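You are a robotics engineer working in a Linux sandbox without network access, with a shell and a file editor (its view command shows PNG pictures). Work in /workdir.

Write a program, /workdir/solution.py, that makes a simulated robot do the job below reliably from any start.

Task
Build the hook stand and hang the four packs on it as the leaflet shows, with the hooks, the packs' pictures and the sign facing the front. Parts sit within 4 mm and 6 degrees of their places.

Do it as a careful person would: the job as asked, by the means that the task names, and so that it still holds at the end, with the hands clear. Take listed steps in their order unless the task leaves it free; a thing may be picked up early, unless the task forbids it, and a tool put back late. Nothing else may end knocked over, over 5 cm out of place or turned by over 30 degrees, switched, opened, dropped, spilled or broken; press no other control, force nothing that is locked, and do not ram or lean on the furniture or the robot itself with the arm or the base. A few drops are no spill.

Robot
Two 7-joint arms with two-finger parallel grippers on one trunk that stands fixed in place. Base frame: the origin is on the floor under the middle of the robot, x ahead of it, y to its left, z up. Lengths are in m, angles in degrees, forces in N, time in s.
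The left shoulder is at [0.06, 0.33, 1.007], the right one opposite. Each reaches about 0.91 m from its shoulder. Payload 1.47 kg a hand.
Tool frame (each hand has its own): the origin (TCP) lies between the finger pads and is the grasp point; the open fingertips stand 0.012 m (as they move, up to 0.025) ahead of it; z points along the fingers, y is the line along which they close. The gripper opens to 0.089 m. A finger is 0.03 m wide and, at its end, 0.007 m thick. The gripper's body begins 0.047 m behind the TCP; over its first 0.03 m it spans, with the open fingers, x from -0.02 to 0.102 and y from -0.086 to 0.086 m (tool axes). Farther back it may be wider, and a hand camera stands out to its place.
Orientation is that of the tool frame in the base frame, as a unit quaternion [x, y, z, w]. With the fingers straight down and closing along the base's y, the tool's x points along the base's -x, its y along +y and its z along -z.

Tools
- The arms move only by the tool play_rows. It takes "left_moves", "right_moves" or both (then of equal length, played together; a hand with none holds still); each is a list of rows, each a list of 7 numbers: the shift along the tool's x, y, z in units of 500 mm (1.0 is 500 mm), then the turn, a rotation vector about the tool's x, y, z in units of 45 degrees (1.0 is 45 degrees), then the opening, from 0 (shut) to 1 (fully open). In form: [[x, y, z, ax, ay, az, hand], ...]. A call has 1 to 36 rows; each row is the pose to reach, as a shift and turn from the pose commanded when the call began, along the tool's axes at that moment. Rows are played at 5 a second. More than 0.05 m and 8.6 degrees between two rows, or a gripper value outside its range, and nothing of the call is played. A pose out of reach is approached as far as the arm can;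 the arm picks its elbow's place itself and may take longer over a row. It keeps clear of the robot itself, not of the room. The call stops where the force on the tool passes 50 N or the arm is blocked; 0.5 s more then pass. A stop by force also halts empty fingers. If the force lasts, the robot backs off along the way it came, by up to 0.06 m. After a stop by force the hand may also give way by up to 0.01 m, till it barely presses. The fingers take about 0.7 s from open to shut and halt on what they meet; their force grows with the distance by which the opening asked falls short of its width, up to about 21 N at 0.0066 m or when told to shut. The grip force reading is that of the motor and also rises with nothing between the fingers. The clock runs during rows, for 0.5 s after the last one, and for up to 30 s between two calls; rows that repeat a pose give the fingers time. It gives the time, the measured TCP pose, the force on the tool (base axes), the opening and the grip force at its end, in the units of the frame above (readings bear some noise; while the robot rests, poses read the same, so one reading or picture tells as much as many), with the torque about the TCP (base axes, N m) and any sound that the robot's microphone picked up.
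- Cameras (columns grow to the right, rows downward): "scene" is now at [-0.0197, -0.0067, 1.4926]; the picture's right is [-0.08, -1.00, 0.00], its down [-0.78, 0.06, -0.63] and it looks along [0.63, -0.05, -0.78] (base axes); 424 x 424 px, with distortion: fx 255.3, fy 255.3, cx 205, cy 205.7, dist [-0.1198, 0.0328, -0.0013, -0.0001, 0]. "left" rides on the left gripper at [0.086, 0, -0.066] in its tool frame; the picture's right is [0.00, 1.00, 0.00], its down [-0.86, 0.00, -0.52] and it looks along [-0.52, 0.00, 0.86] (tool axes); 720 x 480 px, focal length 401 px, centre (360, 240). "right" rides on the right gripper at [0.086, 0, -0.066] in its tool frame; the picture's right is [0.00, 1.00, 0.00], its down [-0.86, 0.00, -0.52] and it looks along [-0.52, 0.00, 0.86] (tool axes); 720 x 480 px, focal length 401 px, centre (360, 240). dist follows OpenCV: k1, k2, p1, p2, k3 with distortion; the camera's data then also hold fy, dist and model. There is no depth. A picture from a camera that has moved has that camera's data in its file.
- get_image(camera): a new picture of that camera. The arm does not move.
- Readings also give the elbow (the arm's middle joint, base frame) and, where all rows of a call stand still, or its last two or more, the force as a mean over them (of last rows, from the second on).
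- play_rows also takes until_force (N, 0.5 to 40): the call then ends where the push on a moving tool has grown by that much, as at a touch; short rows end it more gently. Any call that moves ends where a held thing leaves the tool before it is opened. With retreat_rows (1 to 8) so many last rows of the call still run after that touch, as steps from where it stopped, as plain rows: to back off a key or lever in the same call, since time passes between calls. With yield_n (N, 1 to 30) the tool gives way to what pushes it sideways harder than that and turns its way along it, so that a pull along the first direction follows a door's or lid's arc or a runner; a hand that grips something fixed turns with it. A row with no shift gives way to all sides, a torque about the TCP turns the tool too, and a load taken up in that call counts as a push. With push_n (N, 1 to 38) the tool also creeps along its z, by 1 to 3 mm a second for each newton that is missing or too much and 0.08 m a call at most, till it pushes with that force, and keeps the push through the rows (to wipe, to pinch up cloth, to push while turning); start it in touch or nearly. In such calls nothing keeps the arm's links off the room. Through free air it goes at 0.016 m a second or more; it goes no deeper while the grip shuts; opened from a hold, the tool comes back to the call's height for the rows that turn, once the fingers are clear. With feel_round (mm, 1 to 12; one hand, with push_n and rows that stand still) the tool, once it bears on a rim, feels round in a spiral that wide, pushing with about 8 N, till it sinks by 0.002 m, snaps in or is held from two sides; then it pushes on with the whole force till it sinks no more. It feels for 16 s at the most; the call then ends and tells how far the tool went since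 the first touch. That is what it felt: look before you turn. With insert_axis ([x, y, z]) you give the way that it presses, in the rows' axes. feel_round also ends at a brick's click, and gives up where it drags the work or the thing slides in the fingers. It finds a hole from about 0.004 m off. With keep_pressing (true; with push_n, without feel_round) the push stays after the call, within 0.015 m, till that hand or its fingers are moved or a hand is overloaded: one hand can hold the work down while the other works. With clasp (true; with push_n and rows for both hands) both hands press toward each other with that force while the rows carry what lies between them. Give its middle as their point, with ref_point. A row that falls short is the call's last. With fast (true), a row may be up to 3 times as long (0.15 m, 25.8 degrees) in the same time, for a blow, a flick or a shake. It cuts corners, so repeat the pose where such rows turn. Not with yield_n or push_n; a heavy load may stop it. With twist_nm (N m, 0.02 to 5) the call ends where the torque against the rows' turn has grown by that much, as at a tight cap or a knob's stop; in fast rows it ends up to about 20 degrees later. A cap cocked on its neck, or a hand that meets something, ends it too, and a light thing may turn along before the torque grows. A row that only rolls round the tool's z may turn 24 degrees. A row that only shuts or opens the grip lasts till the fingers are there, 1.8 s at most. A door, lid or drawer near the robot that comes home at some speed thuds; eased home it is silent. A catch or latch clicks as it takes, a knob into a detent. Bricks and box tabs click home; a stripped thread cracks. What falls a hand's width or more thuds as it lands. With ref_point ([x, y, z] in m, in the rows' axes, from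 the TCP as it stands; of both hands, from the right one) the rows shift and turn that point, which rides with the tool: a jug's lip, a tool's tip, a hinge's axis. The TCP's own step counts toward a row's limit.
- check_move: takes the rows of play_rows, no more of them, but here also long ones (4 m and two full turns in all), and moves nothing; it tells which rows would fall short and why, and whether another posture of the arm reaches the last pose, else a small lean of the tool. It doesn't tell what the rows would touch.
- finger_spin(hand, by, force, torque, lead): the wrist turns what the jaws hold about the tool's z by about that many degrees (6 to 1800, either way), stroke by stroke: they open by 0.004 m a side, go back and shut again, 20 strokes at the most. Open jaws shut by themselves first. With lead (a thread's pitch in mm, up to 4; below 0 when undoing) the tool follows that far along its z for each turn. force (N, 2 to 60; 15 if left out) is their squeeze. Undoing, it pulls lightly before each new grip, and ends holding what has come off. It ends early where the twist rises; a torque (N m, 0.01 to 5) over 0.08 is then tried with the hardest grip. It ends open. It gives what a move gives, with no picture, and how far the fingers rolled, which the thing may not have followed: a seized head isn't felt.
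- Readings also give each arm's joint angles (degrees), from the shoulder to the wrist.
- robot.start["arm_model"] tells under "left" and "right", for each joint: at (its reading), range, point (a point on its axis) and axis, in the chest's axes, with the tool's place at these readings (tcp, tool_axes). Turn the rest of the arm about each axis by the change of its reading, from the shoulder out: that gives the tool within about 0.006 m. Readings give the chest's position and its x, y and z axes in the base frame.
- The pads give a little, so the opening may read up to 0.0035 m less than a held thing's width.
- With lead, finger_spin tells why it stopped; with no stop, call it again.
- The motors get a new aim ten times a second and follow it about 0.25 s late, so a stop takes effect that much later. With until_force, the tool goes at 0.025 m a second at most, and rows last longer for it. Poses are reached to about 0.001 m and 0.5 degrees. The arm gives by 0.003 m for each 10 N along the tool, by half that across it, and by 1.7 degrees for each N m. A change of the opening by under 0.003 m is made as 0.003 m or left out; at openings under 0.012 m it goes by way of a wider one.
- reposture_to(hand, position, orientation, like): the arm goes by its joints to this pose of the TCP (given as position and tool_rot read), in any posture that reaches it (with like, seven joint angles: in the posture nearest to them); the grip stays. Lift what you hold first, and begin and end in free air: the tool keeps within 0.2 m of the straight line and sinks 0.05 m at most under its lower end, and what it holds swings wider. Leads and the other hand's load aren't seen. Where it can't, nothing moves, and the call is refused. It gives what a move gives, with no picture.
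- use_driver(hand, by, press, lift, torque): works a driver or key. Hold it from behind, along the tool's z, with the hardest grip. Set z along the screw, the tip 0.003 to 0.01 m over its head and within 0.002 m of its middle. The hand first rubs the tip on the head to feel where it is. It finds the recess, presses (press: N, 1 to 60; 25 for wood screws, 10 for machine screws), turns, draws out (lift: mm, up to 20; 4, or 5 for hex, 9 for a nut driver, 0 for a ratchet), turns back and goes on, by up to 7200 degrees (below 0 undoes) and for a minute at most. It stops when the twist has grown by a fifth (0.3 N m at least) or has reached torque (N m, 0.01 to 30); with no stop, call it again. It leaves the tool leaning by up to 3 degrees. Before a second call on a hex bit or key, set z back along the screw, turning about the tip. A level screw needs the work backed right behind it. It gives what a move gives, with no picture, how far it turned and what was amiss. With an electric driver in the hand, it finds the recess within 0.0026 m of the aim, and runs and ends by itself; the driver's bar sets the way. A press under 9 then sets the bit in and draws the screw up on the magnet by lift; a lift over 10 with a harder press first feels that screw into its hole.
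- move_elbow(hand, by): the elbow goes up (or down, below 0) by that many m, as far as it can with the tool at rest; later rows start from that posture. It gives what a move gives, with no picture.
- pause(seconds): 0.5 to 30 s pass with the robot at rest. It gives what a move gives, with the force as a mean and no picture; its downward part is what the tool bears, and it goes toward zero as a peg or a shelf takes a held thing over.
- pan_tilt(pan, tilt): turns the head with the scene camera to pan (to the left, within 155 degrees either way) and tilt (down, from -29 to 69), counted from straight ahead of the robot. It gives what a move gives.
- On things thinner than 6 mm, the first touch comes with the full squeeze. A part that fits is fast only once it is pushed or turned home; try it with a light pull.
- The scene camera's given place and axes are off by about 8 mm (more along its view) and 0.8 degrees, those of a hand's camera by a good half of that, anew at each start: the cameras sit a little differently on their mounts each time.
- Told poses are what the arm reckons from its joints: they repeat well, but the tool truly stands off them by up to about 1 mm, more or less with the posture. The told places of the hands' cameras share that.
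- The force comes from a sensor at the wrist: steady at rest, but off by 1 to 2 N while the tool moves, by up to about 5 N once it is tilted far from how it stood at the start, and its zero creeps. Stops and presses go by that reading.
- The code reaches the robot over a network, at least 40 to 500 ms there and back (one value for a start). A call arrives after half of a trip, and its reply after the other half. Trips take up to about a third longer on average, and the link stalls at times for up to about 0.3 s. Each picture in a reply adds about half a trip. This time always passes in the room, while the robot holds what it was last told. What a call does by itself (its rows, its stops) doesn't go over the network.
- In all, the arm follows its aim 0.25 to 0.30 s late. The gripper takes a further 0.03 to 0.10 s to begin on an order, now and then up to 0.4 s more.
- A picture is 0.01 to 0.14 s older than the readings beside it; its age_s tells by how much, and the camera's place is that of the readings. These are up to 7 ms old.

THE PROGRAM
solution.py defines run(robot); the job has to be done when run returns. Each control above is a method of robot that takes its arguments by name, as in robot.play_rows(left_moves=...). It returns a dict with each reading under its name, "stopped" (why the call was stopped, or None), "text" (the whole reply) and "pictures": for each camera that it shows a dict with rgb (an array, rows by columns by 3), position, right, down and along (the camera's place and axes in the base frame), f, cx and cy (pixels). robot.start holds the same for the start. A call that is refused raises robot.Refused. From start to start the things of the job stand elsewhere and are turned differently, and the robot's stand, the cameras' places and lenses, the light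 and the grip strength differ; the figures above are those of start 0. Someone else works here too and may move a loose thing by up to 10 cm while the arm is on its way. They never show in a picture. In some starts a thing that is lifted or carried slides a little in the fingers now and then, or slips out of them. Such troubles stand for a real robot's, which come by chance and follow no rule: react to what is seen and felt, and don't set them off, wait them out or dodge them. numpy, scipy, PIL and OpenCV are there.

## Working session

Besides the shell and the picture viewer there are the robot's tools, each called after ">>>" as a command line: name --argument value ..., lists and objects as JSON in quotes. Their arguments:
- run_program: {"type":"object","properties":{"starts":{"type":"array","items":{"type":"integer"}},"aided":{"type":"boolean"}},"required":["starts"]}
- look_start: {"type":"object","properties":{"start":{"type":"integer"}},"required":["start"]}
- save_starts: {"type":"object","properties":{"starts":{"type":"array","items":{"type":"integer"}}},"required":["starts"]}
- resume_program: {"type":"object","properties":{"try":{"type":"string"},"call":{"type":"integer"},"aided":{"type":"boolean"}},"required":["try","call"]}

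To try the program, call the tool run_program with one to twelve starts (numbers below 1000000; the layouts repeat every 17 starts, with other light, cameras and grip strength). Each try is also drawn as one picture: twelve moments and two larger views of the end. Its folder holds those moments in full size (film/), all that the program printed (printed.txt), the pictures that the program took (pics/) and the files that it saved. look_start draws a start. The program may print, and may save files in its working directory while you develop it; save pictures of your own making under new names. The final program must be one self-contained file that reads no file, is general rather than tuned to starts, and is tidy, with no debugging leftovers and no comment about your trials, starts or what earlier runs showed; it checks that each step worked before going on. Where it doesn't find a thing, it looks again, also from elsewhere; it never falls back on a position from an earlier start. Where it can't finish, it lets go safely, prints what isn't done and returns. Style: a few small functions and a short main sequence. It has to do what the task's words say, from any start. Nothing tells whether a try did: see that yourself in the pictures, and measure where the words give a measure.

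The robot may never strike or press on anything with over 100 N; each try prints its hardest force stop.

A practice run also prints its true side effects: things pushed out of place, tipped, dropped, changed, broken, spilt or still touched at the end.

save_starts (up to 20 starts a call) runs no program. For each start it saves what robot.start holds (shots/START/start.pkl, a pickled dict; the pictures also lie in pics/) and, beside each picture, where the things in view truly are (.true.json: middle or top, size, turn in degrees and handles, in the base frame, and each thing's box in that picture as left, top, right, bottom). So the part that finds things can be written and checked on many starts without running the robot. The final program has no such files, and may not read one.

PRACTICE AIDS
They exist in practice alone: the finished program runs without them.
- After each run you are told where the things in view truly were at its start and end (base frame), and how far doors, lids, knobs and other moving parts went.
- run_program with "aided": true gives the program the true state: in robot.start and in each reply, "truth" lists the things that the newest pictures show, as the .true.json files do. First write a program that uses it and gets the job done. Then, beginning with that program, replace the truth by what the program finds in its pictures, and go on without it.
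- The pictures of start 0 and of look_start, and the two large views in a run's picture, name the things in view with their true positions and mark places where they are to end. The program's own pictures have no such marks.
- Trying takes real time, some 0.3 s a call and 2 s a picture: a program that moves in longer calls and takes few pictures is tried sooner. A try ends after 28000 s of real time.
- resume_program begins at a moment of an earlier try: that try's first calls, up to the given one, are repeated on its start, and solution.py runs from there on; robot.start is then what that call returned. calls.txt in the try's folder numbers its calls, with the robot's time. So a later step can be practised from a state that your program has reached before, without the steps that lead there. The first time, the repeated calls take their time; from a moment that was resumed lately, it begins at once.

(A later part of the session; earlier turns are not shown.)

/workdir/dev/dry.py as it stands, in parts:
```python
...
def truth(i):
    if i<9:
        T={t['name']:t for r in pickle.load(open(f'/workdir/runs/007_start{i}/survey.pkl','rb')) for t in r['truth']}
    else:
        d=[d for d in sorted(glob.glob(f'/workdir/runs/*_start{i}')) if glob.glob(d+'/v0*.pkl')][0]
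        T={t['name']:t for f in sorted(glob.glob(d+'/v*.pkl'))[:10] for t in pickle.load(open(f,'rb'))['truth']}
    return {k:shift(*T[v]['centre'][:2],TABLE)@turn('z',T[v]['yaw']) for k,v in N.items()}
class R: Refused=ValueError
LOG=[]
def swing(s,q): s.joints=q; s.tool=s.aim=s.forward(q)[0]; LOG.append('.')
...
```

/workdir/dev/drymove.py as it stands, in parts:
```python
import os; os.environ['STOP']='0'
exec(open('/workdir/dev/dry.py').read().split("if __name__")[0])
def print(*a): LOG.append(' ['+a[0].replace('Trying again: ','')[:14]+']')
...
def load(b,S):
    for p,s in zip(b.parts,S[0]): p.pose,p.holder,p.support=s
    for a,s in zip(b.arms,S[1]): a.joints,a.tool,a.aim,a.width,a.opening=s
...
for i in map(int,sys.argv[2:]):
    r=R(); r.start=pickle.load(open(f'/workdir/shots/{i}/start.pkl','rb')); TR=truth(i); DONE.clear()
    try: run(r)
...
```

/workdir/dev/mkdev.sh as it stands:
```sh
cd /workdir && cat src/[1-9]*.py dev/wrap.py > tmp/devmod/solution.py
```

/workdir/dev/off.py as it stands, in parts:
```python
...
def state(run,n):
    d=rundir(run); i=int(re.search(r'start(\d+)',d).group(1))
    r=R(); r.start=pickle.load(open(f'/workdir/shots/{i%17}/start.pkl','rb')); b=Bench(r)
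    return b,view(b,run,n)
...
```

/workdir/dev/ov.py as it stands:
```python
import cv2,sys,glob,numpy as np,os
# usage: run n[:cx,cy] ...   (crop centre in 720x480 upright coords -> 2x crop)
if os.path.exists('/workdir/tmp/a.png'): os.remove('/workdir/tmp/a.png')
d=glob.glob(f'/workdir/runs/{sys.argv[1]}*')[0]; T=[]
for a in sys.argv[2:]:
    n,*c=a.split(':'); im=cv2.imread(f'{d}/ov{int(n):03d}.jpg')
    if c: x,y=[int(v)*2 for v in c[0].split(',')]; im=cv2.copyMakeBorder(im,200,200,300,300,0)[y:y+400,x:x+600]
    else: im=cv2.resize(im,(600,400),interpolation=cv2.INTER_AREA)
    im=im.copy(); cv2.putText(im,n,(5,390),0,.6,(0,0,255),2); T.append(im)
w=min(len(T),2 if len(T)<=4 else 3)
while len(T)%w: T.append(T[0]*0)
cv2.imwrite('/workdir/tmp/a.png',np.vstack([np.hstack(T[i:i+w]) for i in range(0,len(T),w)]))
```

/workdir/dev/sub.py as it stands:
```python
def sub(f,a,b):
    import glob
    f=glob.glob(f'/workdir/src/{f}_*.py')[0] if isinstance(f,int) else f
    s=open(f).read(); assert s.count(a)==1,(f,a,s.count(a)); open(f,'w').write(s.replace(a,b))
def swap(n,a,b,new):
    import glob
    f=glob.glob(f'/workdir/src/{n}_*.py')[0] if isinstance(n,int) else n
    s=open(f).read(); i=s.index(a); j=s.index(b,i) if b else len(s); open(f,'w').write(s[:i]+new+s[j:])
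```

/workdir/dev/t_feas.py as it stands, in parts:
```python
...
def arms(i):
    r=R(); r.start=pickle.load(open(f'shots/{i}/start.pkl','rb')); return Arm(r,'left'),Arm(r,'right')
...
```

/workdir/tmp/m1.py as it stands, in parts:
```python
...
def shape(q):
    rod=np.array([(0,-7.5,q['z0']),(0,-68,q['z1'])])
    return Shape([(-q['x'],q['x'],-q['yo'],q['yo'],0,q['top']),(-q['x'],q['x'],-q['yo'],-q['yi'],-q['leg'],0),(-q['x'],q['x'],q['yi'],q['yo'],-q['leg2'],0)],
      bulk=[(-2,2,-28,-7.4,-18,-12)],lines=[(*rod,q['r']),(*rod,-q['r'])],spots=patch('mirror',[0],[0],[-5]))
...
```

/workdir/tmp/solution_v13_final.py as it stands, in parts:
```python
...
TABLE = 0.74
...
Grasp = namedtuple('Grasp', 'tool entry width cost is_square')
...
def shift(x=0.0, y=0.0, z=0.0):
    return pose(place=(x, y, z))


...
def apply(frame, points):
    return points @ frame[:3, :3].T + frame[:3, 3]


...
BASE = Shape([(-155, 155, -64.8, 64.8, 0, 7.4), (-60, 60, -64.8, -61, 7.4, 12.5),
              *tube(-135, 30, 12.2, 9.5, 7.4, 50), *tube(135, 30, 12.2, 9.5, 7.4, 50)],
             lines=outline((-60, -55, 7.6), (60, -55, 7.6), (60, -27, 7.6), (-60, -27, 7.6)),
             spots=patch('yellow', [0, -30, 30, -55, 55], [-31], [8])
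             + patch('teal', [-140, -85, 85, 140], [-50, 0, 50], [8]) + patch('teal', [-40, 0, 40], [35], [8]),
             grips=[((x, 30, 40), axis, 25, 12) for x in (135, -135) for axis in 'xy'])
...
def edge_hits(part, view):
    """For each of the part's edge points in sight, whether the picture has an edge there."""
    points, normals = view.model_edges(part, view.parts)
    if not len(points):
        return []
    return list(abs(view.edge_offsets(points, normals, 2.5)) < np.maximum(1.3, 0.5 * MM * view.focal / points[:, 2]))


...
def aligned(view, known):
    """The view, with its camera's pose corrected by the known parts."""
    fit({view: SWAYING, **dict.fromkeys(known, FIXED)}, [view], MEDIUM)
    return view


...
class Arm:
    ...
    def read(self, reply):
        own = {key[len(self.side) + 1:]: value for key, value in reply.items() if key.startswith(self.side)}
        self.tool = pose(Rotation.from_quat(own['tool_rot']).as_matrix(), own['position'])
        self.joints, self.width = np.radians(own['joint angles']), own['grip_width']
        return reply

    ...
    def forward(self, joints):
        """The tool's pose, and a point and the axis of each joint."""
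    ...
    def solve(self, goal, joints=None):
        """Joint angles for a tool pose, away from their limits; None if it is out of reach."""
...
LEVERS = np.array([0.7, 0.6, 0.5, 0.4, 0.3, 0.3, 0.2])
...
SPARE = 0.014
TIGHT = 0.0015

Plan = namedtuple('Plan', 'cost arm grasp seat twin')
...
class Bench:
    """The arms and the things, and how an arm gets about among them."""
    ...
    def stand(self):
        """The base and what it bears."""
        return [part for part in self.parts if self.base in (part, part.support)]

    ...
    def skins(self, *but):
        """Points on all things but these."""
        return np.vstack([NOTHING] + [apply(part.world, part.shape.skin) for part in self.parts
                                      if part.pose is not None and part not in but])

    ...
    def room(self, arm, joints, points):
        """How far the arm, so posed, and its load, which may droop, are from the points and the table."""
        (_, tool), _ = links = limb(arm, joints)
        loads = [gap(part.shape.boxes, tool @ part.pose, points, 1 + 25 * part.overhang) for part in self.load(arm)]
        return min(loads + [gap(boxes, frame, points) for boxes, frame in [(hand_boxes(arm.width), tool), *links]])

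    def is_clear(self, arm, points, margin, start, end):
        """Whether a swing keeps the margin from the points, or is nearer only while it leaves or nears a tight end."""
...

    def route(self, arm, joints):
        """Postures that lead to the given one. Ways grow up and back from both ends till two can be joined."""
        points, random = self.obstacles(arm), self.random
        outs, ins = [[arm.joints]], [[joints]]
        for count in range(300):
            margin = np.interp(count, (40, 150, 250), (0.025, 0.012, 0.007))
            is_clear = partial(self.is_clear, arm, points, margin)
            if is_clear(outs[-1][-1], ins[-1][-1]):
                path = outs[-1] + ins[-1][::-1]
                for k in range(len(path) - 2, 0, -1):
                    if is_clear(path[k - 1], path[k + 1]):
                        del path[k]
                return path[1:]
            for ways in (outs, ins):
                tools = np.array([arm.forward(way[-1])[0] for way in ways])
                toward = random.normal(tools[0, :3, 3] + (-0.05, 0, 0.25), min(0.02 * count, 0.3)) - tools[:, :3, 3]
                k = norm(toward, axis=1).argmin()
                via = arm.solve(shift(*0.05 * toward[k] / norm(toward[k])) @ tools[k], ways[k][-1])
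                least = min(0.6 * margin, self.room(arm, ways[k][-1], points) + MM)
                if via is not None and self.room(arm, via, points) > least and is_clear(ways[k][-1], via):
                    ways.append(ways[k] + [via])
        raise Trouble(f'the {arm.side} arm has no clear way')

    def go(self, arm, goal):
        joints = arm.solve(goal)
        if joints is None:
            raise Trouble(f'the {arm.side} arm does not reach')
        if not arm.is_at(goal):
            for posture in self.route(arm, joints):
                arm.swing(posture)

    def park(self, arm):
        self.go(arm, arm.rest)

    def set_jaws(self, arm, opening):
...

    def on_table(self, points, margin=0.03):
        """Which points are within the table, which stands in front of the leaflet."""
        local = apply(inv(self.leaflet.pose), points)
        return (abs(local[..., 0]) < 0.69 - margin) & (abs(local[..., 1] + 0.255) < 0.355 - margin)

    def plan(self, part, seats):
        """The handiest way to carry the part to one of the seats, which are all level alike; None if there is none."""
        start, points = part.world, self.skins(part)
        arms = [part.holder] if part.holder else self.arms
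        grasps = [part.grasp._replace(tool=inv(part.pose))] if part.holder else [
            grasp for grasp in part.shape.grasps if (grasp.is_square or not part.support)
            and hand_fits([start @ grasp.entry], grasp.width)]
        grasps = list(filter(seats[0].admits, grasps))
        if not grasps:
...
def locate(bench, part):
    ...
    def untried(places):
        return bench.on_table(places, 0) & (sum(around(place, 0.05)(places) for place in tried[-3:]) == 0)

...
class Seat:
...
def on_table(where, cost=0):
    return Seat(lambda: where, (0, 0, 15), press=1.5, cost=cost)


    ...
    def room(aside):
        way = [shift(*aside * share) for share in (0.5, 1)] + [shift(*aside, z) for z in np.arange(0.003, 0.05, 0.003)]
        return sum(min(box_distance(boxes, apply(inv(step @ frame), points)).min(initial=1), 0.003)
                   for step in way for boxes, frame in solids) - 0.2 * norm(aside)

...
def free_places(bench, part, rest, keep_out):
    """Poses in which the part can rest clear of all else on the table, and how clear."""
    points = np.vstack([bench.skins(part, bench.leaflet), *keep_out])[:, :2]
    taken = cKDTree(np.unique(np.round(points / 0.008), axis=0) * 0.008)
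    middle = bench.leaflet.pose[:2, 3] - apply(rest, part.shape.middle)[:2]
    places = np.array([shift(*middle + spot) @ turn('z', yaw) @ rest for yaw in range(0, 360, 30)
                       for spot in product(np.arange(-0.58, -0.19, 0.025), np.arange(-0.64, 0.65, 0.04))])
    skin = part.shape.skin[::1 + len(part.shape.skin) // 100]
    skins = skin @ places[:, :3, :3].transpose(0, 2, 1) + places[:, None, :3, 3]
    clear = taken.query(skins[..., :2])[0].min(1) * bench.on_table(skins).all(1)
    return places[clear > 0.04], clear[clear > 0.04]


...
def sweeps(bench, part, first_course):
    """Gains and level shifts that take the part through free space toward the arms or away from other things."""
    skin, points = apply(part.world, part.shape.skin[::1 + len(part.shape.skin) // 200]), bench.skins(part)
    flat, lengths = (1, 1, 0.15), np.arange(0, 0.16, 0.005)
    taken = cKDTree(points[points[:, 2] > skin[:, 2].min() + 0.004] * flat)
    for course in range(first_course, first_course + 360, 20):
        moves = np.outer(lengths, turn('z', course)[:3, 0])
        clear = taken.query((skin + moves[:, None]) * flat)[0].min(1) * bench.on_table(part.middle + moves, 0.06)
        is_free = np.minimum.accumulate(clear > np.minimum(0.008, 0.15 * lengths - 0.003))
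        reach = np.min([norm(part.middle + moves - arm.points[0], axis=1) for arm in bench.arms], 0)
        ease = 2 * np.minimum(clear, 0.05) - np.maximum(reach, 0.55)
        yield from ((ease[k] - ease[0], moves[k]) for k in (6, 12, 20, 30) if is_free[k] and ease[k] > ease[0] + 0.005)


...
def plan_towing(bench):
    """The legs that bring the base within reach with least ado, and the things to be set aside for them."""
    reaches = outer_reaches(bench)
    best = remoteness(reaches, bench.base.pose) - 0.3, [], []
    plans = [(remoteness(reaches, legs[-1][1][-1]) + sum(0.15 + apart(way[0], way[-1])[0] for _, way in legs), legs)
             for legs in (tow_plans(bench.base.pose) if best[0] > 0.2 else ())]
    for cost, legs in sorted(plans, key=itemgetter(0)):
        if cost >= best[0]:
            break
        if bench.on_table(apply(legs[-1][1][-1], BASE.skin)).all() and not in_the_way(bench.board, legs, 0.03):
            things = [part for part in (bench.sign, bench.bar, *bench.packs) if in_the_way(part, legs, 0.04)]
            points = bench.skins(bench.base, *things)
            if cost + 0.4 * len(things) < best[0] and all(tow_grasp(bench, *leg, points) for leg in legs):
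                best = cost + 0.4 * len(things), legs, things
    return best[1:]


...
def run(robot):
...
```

View /workdir/runs/059_start155/film.png

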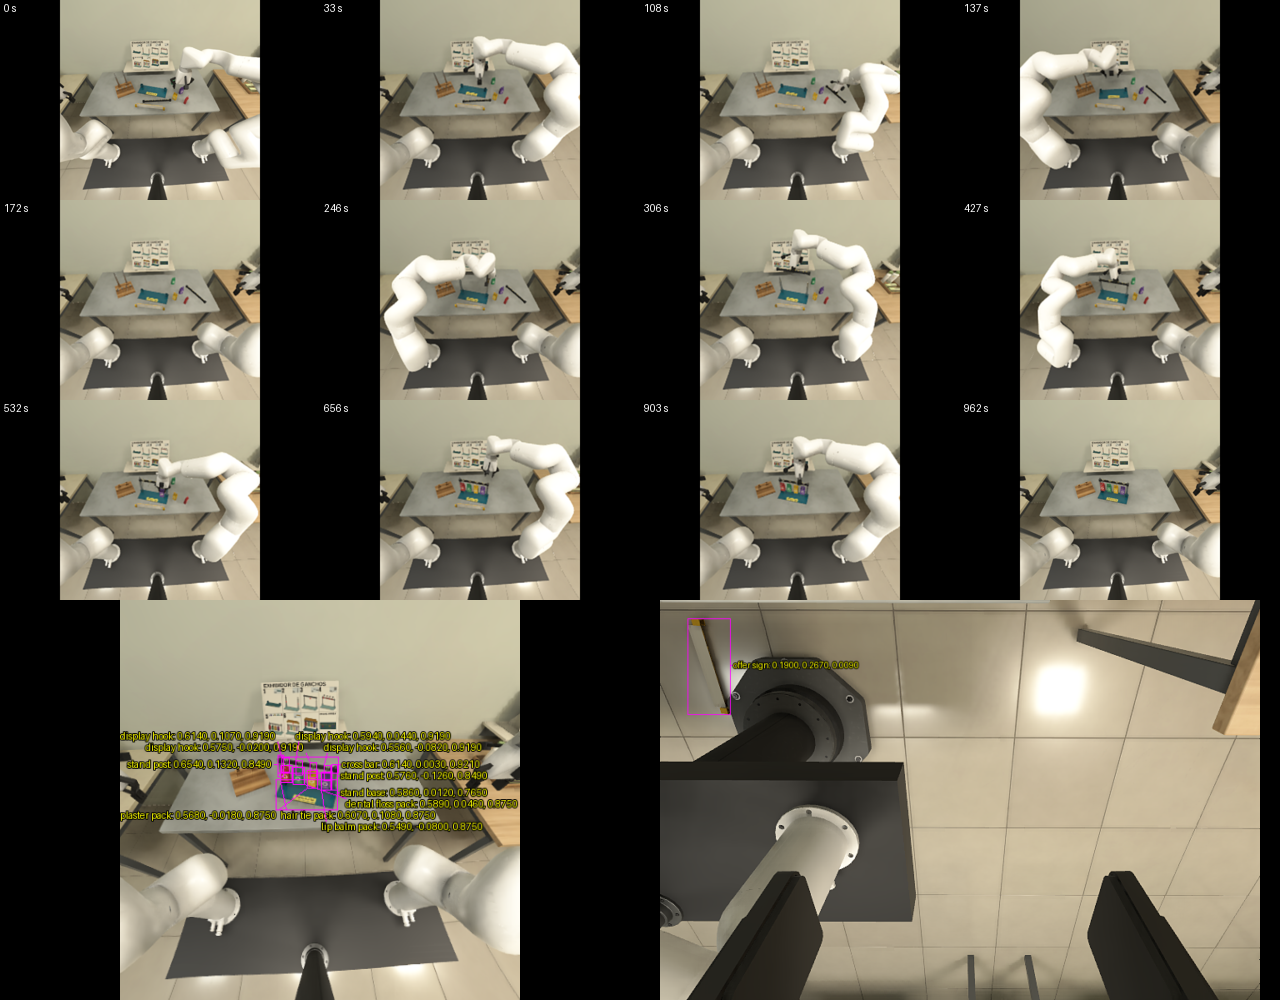

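```bash
cd /workdir && pkill -f drymove.py; tail -n 3 tmp/mv_base.txt | cut -c1-100; cat > dev/dryedge.py <<'E'
exec(open('/workdir/dev/dry.py').read().split("if __name__")[0])
def edge(b,P):
    l=apply(inv(b.leaflet.pose),P); return np.minimum(.69-abs(l[...,0]),l[...,1]+.61)
_r2=Bench.route; OUT=[]
def route(b,a,q):
    t=time.time(); W=_r2(b,a,q); t=time.time()-t
    for p in b.load(a):
        Q=[a.joints]+W; T=[a.forward(j)[0]@p.pose for u,v in zip(Q,Q[1:]) for j in np.linspace(u,v,12)]
        m=np.array([edge(b,apply(x,p.shape.middle)) for x in T]); s=np.array([edge(b,apply(x,p.shape.skin)).min() for x in T]); h=np.array([apply(x,p.shape.skin)[:,2].min()-TABLE for x in T]); k=s.argmin()
        if s.min()<.08 or t>8: OUT.append('%s(n%d m%.0f>%.0f s%.0f>%.0f h%.0f/%.0f %.0fs)'%(p.name[:4],len(W),m[0]*100,m.min()*100,s[0]*100,s[k]*100,h[k]*100,h.max()*100,t))
    return W
Bench.route=route
for i in map(int,sys.argv[1:]):
    r=R(); r.start=pickle.load(open(f'/workdir/shots/{i}/start.pkl','rb')); TR=truth(i); t=time.time(); LOG.clear(); OUT.clear()
    try: run(r)
    except Exception as e: OUT.append('FAIL '+repr(e))
    _p(i,' '.join(OUT),'%.0fs'%(time.time()-t),flush=True)
E
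cat > dev/edge.sh <<'E'
cd /workdir; export OMP_NUM_THREADS=1; timeout 560 python3 dev/dryedge.py 0 1 2 3 4 5 6 7 > tmp/ea 2>&1 & timeout 560 python3 dev/dryedge.py 8 9 10 11 12 13 14 15 16 > tmp/eb 2>&1; wait; cat tmp/ea tmp/eb
E
sh dev/edge.sh
```

```text
14 base TOTAL 0 9
15 base TOTAL 0 11
16 base TOTAL 0 6
0 sign(n3 m8>3 s7>2 h14/14 0s) gree(n1 m22>8 s20>6 h4/5 0s) cros(n3 m26>8 s11>4 h38/38 0s) hook(n2 m10>10 s7>7 h8/31 0s) hook(n3 m12>11 s9>8 h13/31 0s) gree(n3 m8>8 s6>6 h5/25 2s) sign(n2 m6>2 s5>1 h19/24 0s) 59s
1 cros(n4 m14>7 s12>2 h36/36 1s) cros(n2 m9>9 s4>4 h5/29 0s) sign(n3 m8>7 s7>-0 h18/34 0s) 28s
2 cros(n3 m15>14 s14>7 h14/15 0s) yell(n4 m17>3 s15>1 h36/36 1s) purp(n4 m25>6 s23>5 h24/24 0s) sign(n3 m7>7 s4>-2 h23/39 0s) 31s
3 sign(n3 m6>5 s3>1 h15/15 0s) cros(n2 m14>13 s13>5 h4/10 0s) yell(n3 m13>4 s12>2 h19/19 0s) post(n2 m38>7 s37>6 h7/11 0s) cros(n3 m13>8 s5>2 h39/39 0s) hook(n2 m32>11 s28>7 h26/26 0s) yell(n4 m6>-14 s3>-16 h13/22 2s) red (n4 m7>4 s5>2 h24/26 2s) sign(n3 m13>10 s5>2 h20/39 0s) 61s
4 cros(n3 m22>10 s18>2 h14/15 0s) cros(n3 m13>11 s5>2 h15/34 0s) sign(n2 m6>3 s4>-4 h25/25 0s) 37s
5 sign(n3 m6>5 s3>2 h15/15 0s) cros(n3 m15>13 s13>3 h14/15 0s) cros(n3 m13>8 s5>3 h15/34 0s) hook(n3 m22>12 s19>8 h26/26 0s) hook(n2 m28>7 s25>3 h4/13 0s) hook(n3 m8>5 s4>1 h20/40 0s) sign(n3 m18>9 s5>4 h15/39 0s) 49s
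6 sign(n3 m7>6 s3>2 h14/15 0s) post(n2 m21>8 s20>7 h7/21 0s) cros(n2 m18>18 s10>6 h24/24 0s) hook(n3 m11>10 s7>6 h13/26 0s) sign(n3 m17>16 s4>3 h10/34 0s) 37s
7 sign(n3 m6>5 s3>2 h15/15 0s) cros(n1 m14>14 s11>5 h4/5 0s) cros(n3 m18>14 s5>1 h20/39 0s) hook(n3 m24>10 s21>7 h35/35 0s) yell(n3 m13>6 s10>5 h23/24 1s) gree(n3 m30>4 s28>2 h25/25 0s) purp(n3 m39>0 s38>-2 h18/29 1s) sign(n2 m18>18 s5>5 h5/29 0s) 41s
8 sign(n3 m8>7 s7>2 h14/15 0s) cros(n4 m16>4 s13>-11 h31/31 1s) yell(n1 m17>6 s15>3 h4/5 0s) post(n2 m27>8 s26>7 h7/11 0s) cros(n3 m9>9 s4>3 h10/34 0s) hook(n3 m12>10 s8>6 h36/36 0s) hook(n3 m14>11 s11>7 h36/36 0s) yell(n3 m6>5 s3>3 h30/30 1s) purp(n1 m28>5 s26>3 h4/5 0s) purp(n3 m6>-5 s3>-7 h21/21 1s) sign(n2 m18>10 s5>5 h5/29 0s) 71s
9 cros(n4 m45>18 s39>16 h24/26 11s) hook(n3 m12>10 s8>7 h18/31 0s) hook(n3 m10>9 s7>5 h18/36 0s) yell(n4 m10>9 s7>6 h10/30 2s) sign(n3 m4>-0 s3>-7 h27/39 0s) 38s
10 cros(n2 m15>8 s14>7 h4/10 0s) cros(n3 m8>6 s7>5 h15/34 0s) red (n3 m8>7 s6>5 h10/16 1s) yell(n3 m19>-8 s18>-10 h30/32 5s) purp(n1 m30>5 s28>4 h4/7 0s) purp(n4 m6>3 s4>2 h25/25 1s) sign(n3 m10>7 s8>-1 h28/39 0s) 54s
11 yell(n3 m8>7 s6>5 h10/19 0s) sign(n3 m5>4 s3>2 h10/34 0s) 22s
12 sign(n3 m6>5 s4>2 h14/15 0s) cros(n3 m2>0 s0>-1 h20/27 1s) gree(n3 m15>8 s14>6 h7/10 0s) cros(n3 m17>15 s4>2 h15/34 0s) hook(n3 m18>12 s14>8 h31/31 0s) hook(n3 m15>9 s12>5 h31/31 0s) yell(n3 m24>0 s22>-1 h27/27 0s) gree(n3 m8>4 s6>3 h27/27 1s) red (n3 m8>2 s7>1 h27/27 0s) purp(n4 m32>-1 s30>-3 h27/27 1s) sign(n2 m19>16 s4>4 h5/29 0s) 51s
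13 sign(n3 m9>7 s6>2 h14/15 0s) cros(n3 m18>15 s14>3 h14/15 0s) cros(n3 m17>17 s5>4 h10/29 0s) hook(n4 m21>11 s17>8 h31/31 0s) yell(n4 m17>6 s15>4 h27/27 0s) gree(n5 m23>6 s22>4 h27/27 0s) red (n3 m29>6 s27>5 h27/27 1s) purp(n4 m35>3 s33>1 h12/25 1s) sign(n3 m18>14 s5>3 h20/38 0s) 41s
14 cros(n3 m14>13 s13>1 h14/15 0s) cros(n2 m18>18 s4>4 h5/29 0s) red (n1 m10>10 s8>8 h5/9 0s) sign(n2 m8>4 s6>2 h20/24 0s) 29s
15 sign(n1 m8>5 s3>3 h5/5 0s) post(n2 m29>8 s28>7 h7/11 0s) cros(n3 m13>9 s11>5 h34/34 0s) hook(n3 m25>10 s22>7 h31/31 0s) sign(n3 m6>5 s5>-2 h17/34 0s) 39s
16 cros(n1 m15>6 s14>5 h4/5 0s) cros(n3 m6>5 s5>4 h20/39 0s) red (n3 m27>6 s25>4 h16/16 1s) sign(n3 m6>4 s3>-3 h18/34 0s) 30s
```

```bash
cd /workdir && cp -r src tmp/src_v13 && grep -n "\.on_table(" src/*.py dev/*.py | cut -c1-90; cat > tmp/e.py <<'E'
exec(open('dev/sub.py').read())
swap(4,"    def on_table(self","    def plan(self",'''    def inset(self, points):
        """How far the points are within the table, which stands in front of the leaflet."""
        local = apply(inv(self.leaflet.pose), points)
        return np.minimum(0.69 - abs(local[..., 0]), 0.355 - abs(local[..., 1] + 0.255))

''')
sub(4,'''                        del path[k]
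                return path[1:]''','''                        del path[k]
                for part in self.load(arm):
                    path = self.safer(part, path, points)
                return path[1:]''')
sub(4,'''    def route(self, arm, joints):''','''    def hazard(self, part, path):
        """Grows with how far, how high and how near the table's edge the postures take a held part."""
        postures = np.vstack([np.linspace(a, b, 7) for a, b in zip(path, path[1:])])
        places = np.array([apply(part.holder.forward(joints)[0] @ part.pose, part.shape.middle) for joints in postures])
        heights = places[:, 2] - TABLE
        dangers = 0.3 * heights + np.exp(-self.inset(places).clip(-0.03) / (0.02 + 0.15 * abs(heights)))
        return abs(np.diff(postures, axis=0)) @ LEVERS @ (dangers[1:] + dangers[:-1]) / 2 + 0.01 * len(path)

    def safer(self, part, path, points):
        """Bends a way, stretch by stretch, to where a drop of the held part would do less harm."""
        arm, random = part.holder, self.random
        for _ in range(200):
            k = random.integers(len(path) - 1)
            stretch = path[k:k + random.integers(2, 5)]
            near = random.dirichlet([0.5] * len(stretch)) @ stretch
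            via = arm.solve(shift(*random.normal(0, 0.07, 3)) @ arm.forward(near)[0], near)
            bent = [stretch[0], via, stretch[-1]]
            if (via is not None and self.hazard(part, bent) < self.hazard(part, stretch)
                    and self.room(arm, via, points) > ROOMY
                    and all(self.is_clear(arm, points, ROOMY, *swing) for swing in zip(bent, bent[1:]))):
                path = path[:k] + bent + path[k + len(stretch):]
        return path

    def route(self, arm, joints):''')
sub(4,"TIGHT = 0.0015\n","TIGHT, ROOMY = 0.0015, 0.04\n")
sub(4,'''    def park(self, arm):
        self.go(arm, arm.rest)''','''    def park(self, arm):
        """Takes the arm aside, with a load only so far that it stays over the table."""
        self.go(arm, shift(0.24, -0.1 * arm.outward, 0.1) @ arm.rest if self.load(arm) else arm.rest)''')
sub(5,"return bench.on_table(places, 0) & (","return (bench.inset(places) > 0) & (")
sub(6,"    clear = taken.query(skins[..., :2])[0].min(1) * bench.on_table(skins).all(1)\n","    clear = np.minimum(taken.query(skins[..., :2])[0], 0.025 + bench.inset(skins) / 2).min(1)\n")
sub(6,"Poses in which the part can rest clear of all else on the table, and how clear.","Poses in which the part can rest clear of all else and of the table's edge, and how clear.")
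sub(6,"* bench.on_table(part.middle + moves, 0.06)","* (bench.inset(part.middle + moves) > 0.06)")
sub(7,"if bench.on_table(apply(legs[-1][1][-1], BASE.skin)).all() and","if bench.inset(apply(legs[-1][1][-1], BASE.skin)).min() > 0.03 and")
sub('dev/dry.py',"class R: Refused=ValueError","class R: Refused=ValueError\nif hasattr(Bench,'inset'): Bench.on_table=lambda b,p,m=.03:b.inset(p)>m")
E
python3 tmp/e.py; sed -i 's/timeout 560/timeout 1500/g' dev/edge.sh; (sh dev/edge.sh > tmp/edge1.txt &); sleep 575; cat tmp/ea tmp/eb
```

```text
src/5_survey.py:210:        return bench.on_table(places, 0) & (sum(around(place, 0.05)(pl
src/6_skills.py:186:    clear = taken.query(skins[..., :2])[0].min(1) * bench.on_table(ski
src/6_skills.py:262:        clear = taken.query((skin + moves[:, None]) * flat)[0].min(1) 
src/7_stand.py:75:        if bench.on_table(apply(legs[-1][1][-1], BASE.skin)).all() and n
dev/dryfall.py:21:                if b.on_table(sk,0).all() and all(box_distance(q.shape.b
dev/drymove.py:28:            if not(b.on_table(sk,.01).all() and all(box_distance(q.shape
dev/wide.py:18:        t0=time.time(); s=search(part,[v],L,lambda p:b.on_table(p,0)); out.
0 sign(n3 m8>8 s7>-1 h14/14 2s) cros(n3 m20>17 s16>4 h14/15 1s) yell(n1 m13>8 s12>6 h4/5 1s) gree(n3 m22>7 s20>5 h9/10 2s) cros(n3 m21>12 s6>4 h15/29 2s) hook(n2 m10>10 s7>7 h8/30 4s) gree(n6 m8>6 s6>4 h20/20 3s) yell(n4 m8>4 s6>1 h23/24 2s) 87s
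1 cros(n4 m14>7 s12>6 h21/36 3s) sign(n3 m8>8 s7>2 h21/26 2s) 48s
2 yell(n4 m17>8 s15>7 h28/28 2s) purp(n4 m25>7 s23>5 h23/30 3s) sign(n2 m7>4 s4>-4 h19/24 2s) 51s
3 sign(n3 m6>5 s3>1 h15/15 2s) post(n3 m38>7 s37>6 h7/11 1s) cros(n2 m13>13 s12>6 h24/26 2s) hook(n2 m32>12 s28>8 h21/27 4s) red (n4 m7>3 s5>1 h19/25 5s) sign(n3 m23>13 s12>6 h24/26 2s) 83s
4 cros(n3 m22>9 s18>8 h15/16 2s) sign(n5 m6>3 s4>1 h20/30 2s) 63s
5 sign(n2 m6>5 s3>3 h5/9 1s) cros(n3 m15>13 s13>5 h14/15 1s) cros(n3 m16>8 s7>6 h34/34 2s) hook(n3 m22>12 s19>8 h26/26 2s) hook(n2 m28>10 s25>7 h4/13 1s) hook(n3 m10>9 s7>5 h15/31 2s) sign(n3 m6>6 s5>5 h5/33 2s) 70s
6 sign(n3 m7>7 s3>3 h5/15 2s) cros(n3 m19>17 s18>4 h14/15 1s) post(n3 m21>8 s20>7 h7/18 2s) cros(n3 m20>17 s7>5 h29/29 1s) hook(n3 m11>11 s7>7 h8/26 5s) sign(n3 m26>17 s14>6 h29/29 2s) 61s
7 sign(n3 m6>6 s3>3 h5/16 2s) cros(n1 m14>14 s11>5 h4/5 1s) cros(n3 m18>16 s5>5 h33/33 2s) yell(n4 m13>7 s10>5 h19/29 2s) gree(n4 m30>7 s28>6 h27/27 2s) purp(n4 m39>4 s38>2 h23/25 2s) red (n5 m21>9 s18>7 h23/25 2s) 56s
8 sign(n3 m8>7 s7>3 h14/15 1s) cros(n3 m16>13 s13>6 h4/40 3s) yell(n1 m17>6 s15>4 h4/5 1s) post(n2 m27>8 s26>7 h7/10 1s) cros(n3 m13>11 s6>3 h14/33 3s) hook(n2 m12>12 s8>8 h21/28 3s) yell(n4 m6>-6 s4>-7 h31/31 2s) purp(n2 m28>8 s26>7 h4/15 1s) purp(n4 m8>3 s7>2 h19/23 2s) sign(n2 m23>11 s10>6 h24/25 1s) 101s
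9 cros(n5 m45>18 s39>16 h24/36 12s) hook(n4 m10>10 s7>7 h8/26 3s) yell(n4 m10>7 s7>4 h19/33 5s) sign(n3 m4>4 s3>-2 h28/28 2s) 57s
10 red (n3 m8>8 s6>6 h5/18 4s) sign(n2 m10>10 s8>0 h27/27 2s) 76s
11 yell(n3 m8>8 s6>6 h5/11 2s) sign(n3 m5>5 s3>3 h5/26 2s) 44s
12 sign(n3 m6>5 s4>3 h15/18 2s) cros(n3 m2>2 s0>0 h5/17 2s) cros(n3 m16>12 s8>2 h21/31 2s) hook(n2 m15>11 s12>8 h21/28 2s) yell(n4 m24>3 s22>1 h29/29 2s) gree(n6 m11>1 s9>-1 h26/28 3s) red (n4 m8>7 s7>6 h24/32 2s) purp(n4 m32>-1 s30>-3 h25/25 4s) 78s
13 sign(n3 m9>7 s6>4 h15/15 2s) yell(n4 m17>0 s15>-2 h26/26 2s) gree(n4 m23>9 s22>7 h19/29 2s) red (n3 m29>8 s27>6 h28/28 2s) purp(n5 m35>2 s33>1 h18/28 3s) 62s
14 cros(n3 m14>13 s13>2 h14/14 1s) cros(n2 m18>18 s5>5 h5/29 1s) red (n1 m10>10 s8>8 h5/9 1s) sign(n2 m8>6 s6>3 h21/24 2s) 44s
15 sign(n1 m8>8 s3>3 h5/5 1s) cros(n3 m17>10 s15>-4 h15/15 2s) post(n2 m29>8 s28>7 h7/10 1s) cros(n3 m13>12 s11>7 h24/26 2s) hook(n3 m25>11 s21>7 h31/31 3s) sign(n2 m8>8 s7>4 h14/27 2s) 51s
16 red (n3 m27>9 s25>7 h9/15 3s) sign(n3 m6>4 s3>-4 h18/34 2s) 38s
```

```bash
cd /workdir && cat > dev/dumproutes.py <<'E'
exec(open('/workdir/dev/dry.py').read().split("if __name__")[0])
C=[]
def safer(b,p,path,points):
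    C.append(dict(i=i,name=p.name,side=p.holder.side,pose=p.pose,grasp=tuple(p.grasp),path=path,points=np.float32(points),leaflet=b.leaflet.pose,width=p.holder.width)); return path
Bench.safer=safer
for i in map(int,sys.argv[2:]):
    r=R(); r.start=pickle.load(open(f'/workdir/shots/{i}/start.pkl','rb')); TR=truth(i); run(r)
pickle.dump(C,open(sys.argv[1],'wb'))
E
export OMP_NUM_THREADS=1; timeout 560 python3 dev/dumproutes.py tmp/ra.pkl 0 1 2 3 4 5 6 7 & timeout 560 python3 dev/dumproutes.py tmp/rb.pkl 8 9 10 11 12 13 14 15 16; wait
cat > dev/rt.py <<'E'
exec(open('/workdir/dev/dry.py').read().split("if __name__")[0])
C=pickle.load(open('/workdir/tmp/ra.pkl','rb'))+pickle.load(open('/workdir/tmp/rb.pkl','rb')); BS={}
def setup(c):
    if c['i'] not in BS:
        r=R(); r.start=pickle.load(open(f'/workdir/shots/{c["i"]}/start.pkl','rb')); BS[c['i']]=Bench(r)
    b=BS[c['i']]; b.leaflet.pose=c['leaflet']; a=b.arms[c['side']=='right']; a.width=c['width']
    for p in b.parts: p.holder=None
    p=[p for p in b.parts if p.name==c['name']][0]; p.holder,p.pose,p.grasp=a,c['pose'],Grasp(*c['grasp']); a.joints=c['path'][0]
    return b,a,p,np.float64(c['points'])
def show(b,a,p,path,P,n=4):
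    for u,v in zip(path,path[1:]):
        for k,q in enumerate(np.linspace(u,v,n)[:None if v is path[-1] else -1]):
            T=a.forward(q)[0]; m=apply(T@p.pose,p.shape.middle); _p('*' if k in(0,n-1) else ' ',np.degrees(q),m*100,T[:3,2]*10,'in %.0f room %.0f'%(b.inset(m)*100,b.room(a,q,P)*1000))
E
cat > tmp/t.py <<'E'
exec(open('/workdir/dev/rt.py').read())
_p(len(C))
for c in C:
    if (c['i'],c['name']) in((13,'yellow pack'),(2,'sign')):
        b,a,p,P=setup(c); _p(c['i'],c['name'],b.hazard(p,c['path'])); show(b,a,p,c['path'],P,3); W=b.safer(p,c['path'],P) if 0 else None
E
python3 tmp/t.py
```

```text
236
2 sign 0.4814193151281416
* [ 46.  28.  -0. 100.  -6.  61. -30.] [45.  5. 82.] [ -0.  -2. -10.] in 7 room 35
  [ 47.  23.  -0.  94.  -6.  71. -31.] [45.  5. 89.] [ -0.  -2. -10.] in 7 room 38
* [ 47.  19.   0.  88.  -5.  81. -31.] [44.  5. 97.] [ -0.  -2. -10.] in 7 room 50
  [39. 22. -0. 69.  1. 89. 53.] [ 51.   4. 106.] [ -0.   0. -10.] in 14 room 50
* [ 31.  25.  -0.  51.   7.  97. 138.] [ 55.   0. 115.] [  0.   2. -10.] in 18 room 50
  [ 30.  26.   0.  61.   7.  85. 136.] [ 58.   1. 109.] [  0.   2. -10.] in 21 room 50
* [ 29.  28.   0.  71.   7.  74. 134.] [ 60.   1. 101.] [  0.   2. -10.] in 23 room 34
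13 yellow pack 0.3367203542427636
* [  2.   8.  -0. 124.  -0.  48.  29.] [ 54. -31.  84.] [  0.   0. -10.] in 17 room 24
  [  3.   3.   0. 114.  -0.  63.  30.] [ 54. -31.  93.] [  0.  -0. -10.] in 17 room 47
* [  3.  -3.   0. 105.  -0.  78.  30.] [ 53. -31. 103.] [  0.  -0. -10.] in 16 room 48
  [ 15.  -5.   0. 106.  -0.  79.  38.] [ 50. -21. 104.] [  0.  -0. -10.] in 13 room 37
* [ 27.  -8.  -0. 107.  -0.  81.  46.] [ 45. -13. 105.] [ -0.  -0. -10.] in 8 room 50
  [ 30.  -7.   0. 112.  -0.  75.  49.] [ 45. -11. 101.] [ -0.  -0. -10.] in 8 room 47
* [ 33.  -6.   0. 116.  -0.  70.  52.] [44. -9. 98.] [ -0.  -0. -10.] in 7 room 32
  [ 32.  -2.   0. 120.  -0.  62.  52.] [45. -8. 93.] [ -0.  -0. -10.] in 8 room 21
* [ 32.   3.   0. 123.  -0.  54.  51.] [46. -8. 88.] [ -0.  -0. -10.] in 9 room 14
```

```bash
cd /workdir && cat > tmp/t.py <<'E'
exec(open('/workdir/dev/rt.py').read())
import collections
def edge(b,part,path):
    postures = np.vstack([np.linspace(a, b_, 12) for a, b_ in zip(path, path[1:])])
    places = np.array([apply(part.holder.forward(joints)[0] @ part.pose, part.shape.middle) for joints in postures]); h=places[:,2]-TABLE
    d=np.minimum(1,.5*np.exp(-b.inset(places)/(.02+.15*h))); L=abs(np.diff(postures,axis=0))@LEVERS
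    return np.array([L@d[1:],L.sum(),L@d[1:]/L.sum(),d.max(),L@h[1:]/L.sum(),len(path)-1])
def safer(self, part, path, points, N, sig, M, drift):
        arm, random = part.holder, self.random
        for n in range(N):
            k = random.integers(len(path) - 1)
            stretch = path[k:k + random.integers(2, 5)]
            near = random.dirichlet([0.5] * len(stretch)) @ stretch if n%2 or drift<0 or len(stretch)<3 else stretch[1]
            via = arm.solve(shift(*random.normal((abs(drift),0,0), sig, 3)) @ arm.forward(near)[0], near)
            bent = [stretch[0], via, stretch[-1]]
            if (via is not None and self.hazard(part, bent) < self.hazard(part, stretch)
                    and self.room(arm, via, points) > M
                    and all(self.is_clear(arm, points, M, *swing) for swing in zip(bent, bent[1:]))):
                path = path[:k] + bent + path[k + len(stretch):]
        return path
np.set_printoptions(precision=2)
for V in eval(sys.argv[1]):
    S=collections.defaultdict(list); t=time.time()
    for c in C:
        b,a,p,P=setup(c)
        if edge(b,p,c['path'])[3]<.17: continue
        S[c['name'].split()[-1] if 'pack' in c['name'] else c['name'][:4]].append(edge(b,p,safer(b,p,c['path'],P,*V)))
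    _p(V,'%.0fs'%(time.time()-t),'; '.join(f'{k}{len(v)} {np.mean(v,0)}' for k,v in S.items() if len(v)>2),flush=True)
E
export OMP_NUM_THREADS=1; timeout 570 python3 tmp/t.py "[(0,0,0,0),(200,.07,.04,-1e-9),(200,.04,.04,.01),(200,.04,.03,.01)]" & timeout 570 python3 tmp/t.py "[(500,.05,.03,.01),(200,.04,.025,.01)]"; wait
```

```text
(0, 0, 0, 0) 11s pack17 [0.29 2.59 0.1  0.39 0.26 3.59]; sign9 [0.16 1.85 0.08 0.26 0.24 2.78]
(200, 0.07, 0.04, -1e-09) 56s pack17 [0.21 2.53 0.07 0.3  0.25 3.82]; sign9 [0.08 1.81 0.04 0.16 0.21 2.89]
(200, 0.04, 0.04, 0.01) 65s pack17 [0.21 2.48 0.08 0.3  0.26 3.65]; sign9 [0.07 1.55 0.05 0.13 0.21 2.78]
(500, 0.05, 0.03, 0.01) 167s pack17 [0.09 2.23 0.04 0.17 0.21 3.65]; sign9 [0.04 1.54 0.03 0.09 0.2  3.11]
(200, 0.04, 0.03, 0.01) 69s pack17 [0.12 2.21 0.06 0.22 0.24 3.82]; sign9 [0.06 1.59 0.04 0.13 0.21 2.67]
(200, 0.04, 0.025, 0.01) 70s pack17 [0.1  2.23 0.04 0.18 0.22 3.94]; sign9 [0.05 1.59 0.03 0.09 0.2  2.67]
```

```bash
cd /workdir && cat > tmp/e.py <<'E'
exec(open('dev/sub.py').read())
swap(4,"    def hazard(self","    def route(self",'''    def hazard(self, part, path):
        """Grows with how far the postures take a held part where, if it dropped, it might bounce off the table."""
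        postures = np.vstack([np.linspace(a, b, 7) for a, b in zip(path, path[1:])])
        places = np.array([apply(part.holder.forward(joints)[0] @ part.pose, part.shape.middle) for joints in postures])
        dangers = np.exp(-self.inset(places).clip(-0.05) / (0.02 + 0.15 * abs(places[:, 2] - TABLE)))
        return abs(np.diff(postures, axis=0)) @ LEVERS @ (dangers[1:] + dangers[:-1]) / 2

    def safer(self, part, path, points):
        """Bends a way, stretch by stretch, so that the held part keeps away from the table's edge."""
        arm, random = part.holder, self.random
        for _ in range(min(int(2000 * self.hazard(part, path)), 600)):
            k = random.integers(len(path) - 1)
            stretch = path[k:k + random.integers(2, 5)]
            near = random.dirichlet([0.3, *[3] * (len(stretch) - 2), 0.3]) @ stretch
            via = arm.solve(shift(*random.normal((0.01, 0, 0), 0.05)) @ arm.forward(near)[0], near)
            bent = [stretch[0], via, stretch[-1]]
            if (via is not None and self.hazard(part, bent) < self.hazard(part, stretch) - 0.002 * (4 - len(stretch))
                    and self.room(arm, via, points) > ROOMY
                    and all(self.is_clear(arm, points, ROOMY, *swing) for swing in zip(bent, bent[1:]))):
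                path = path[:k] + bent + path[k + len(stretch):]
        return path

''')
sub(4,"TIGHT, ROOMY = 0.0015, 0.04\n","TIGHT, ROOMY = 0.0015, 0.028\n")
sub('tmp/t.py',"edge(b,p,safer(b,p,c['path'],P,*V))","edge(b,p,b.safer(p,c['path'],P) if V else c['path'])")
sub('tmp/t.py',"if edge(b,p,c['path'])[3]<.17: continue","if (edge(b,p,c['path'])[3]<.17)!=int(sys.argv[2]): continue")
E
python3 tmp/e.py; export OMP_NUM_THREADS=1; timeout 570 python3 tmp/t.py "[0,1]" 0 & timeout 570 python3 tmp/t.py "[0,1]" 1; wait
```

```text
0 10s pack17 [0.29 2.59 0.1  0.39 0.26 3.59]; sign9 [0.16 1.85 0.08 0.26 0.24 2.78]
0 11s sign17 [0.06 1.62 0.04 0.11 0.22 2.71]; cros30 [0.03 1.56 0.02 0.05 0.19 2.8 ]; pack58 [0.03 1.56 0.02 0.05 0.18 2.66]; post34 [0.01 1.23 0.01 0.03 0.21 2.15]; hook69 [0.03 1.61 0.02 0.05 0.23 2.84]
1 134s pack17 [0.08 2.27 0.03 0.15 0.21 3.76]; sign9 [0.04 1.83 0.02 0.09 0.19 3.33]
1 241s sign17 [0.02 1.53 0.02 0.06 0.19 2.76]; cros30 [0.01 1.48 0.01 0.03 0.17 2.83]; pack58 [0.01 1.55 0.01 0.03 0.17 2.52]; post34 [0.01 1.14 0.01 0.02 0.2  2.18]; hook69 [0.01 1.73 0.01 0.02 0.21 2.61]
```

```bash
cd /workdir && cat > tmp/e.py <<'E'
exec(open('dev/sub.py').read())
sub(4,"""        for _ in range(min(int(2000 * self.hazard(part, path)), 600)):
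""","""        for _ in range(600):
            if self.hazard(part, path) < 0.07:
                break
""")
E
python3 tmp/e.py; export OMP_NUM_THREADS=1; timeout 570 python3 tmp/t.py "[1]" 0 & timeout 570 python3 tmp/t.py "[1]" 1; wait; sh dev/mkdev.sh; cat > tmp/t2.py <<'E'
exec(open('/workdir/dev/off.py').read())
import glob
for n in sorted(int(f[-7:-4]) for f in glob.glob('/workdir/runs/056_start68/v*.pkl')):
  if 270<n<304:
    b,v=state('056_start68/',n)
    if b.bar.holder is not v.arm: aligned(v,b.stand())
    print(n,v.arm.side,[(p.name,len(h),round(float(np.mean(h)),2)) for p in b.stand() if len(h:=edge_hits(p,v))])
E
python3 tmp/t2.py; python3 dev/ov.py 056_start68 277 280
```

```text
1 122s sign17 [0.03 1.63 0.02 0.06 0.2  2.76]; cros30 [0.02 1.59 0.01 0.03 0.18 2.77]; pack58 [0.02 1.55 0.01 0.03 0.18 2.69]; post34 [0.01 1.21 0.01 0.03 0.21 2.15]; hook69 [0.02 1.63 0.01 0.04 0.23 2.8 ]
1 150s pack17 [0.07 2.22 0.03 0.14 0.22 4.12]; sign9 [0.04 1.96 0.02 0.09 0.2  3.33]
277 right [('base', 237, 0.19), ('post 2', 2, 0.0)]
280 left [('base', 377, 0.91), ('post 1', 149, 0.76), ('post 2', 169, 0.83)]
288 left [('base', 554, 0.89), ('post 1', 170, 0.74), ('post 2', 169, 0.62)]
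291 left [('base', 623, 0.86), ('post 1', 140, 0.74), ('post 2', 171, 0.81)]
295 right [('base', 240, 0.82), ('post 2', 3, 0.0)]
298 left [('base', 378, 0.92), ('post 1', 149, 0.7), ('post 2', 169, 0.82)]
301 right [('base', 233, 0.78)]
303 left [('base', 378, 0.92), ('post 1', 149, 0.51), ('post 2', 169, 0.7)]
```

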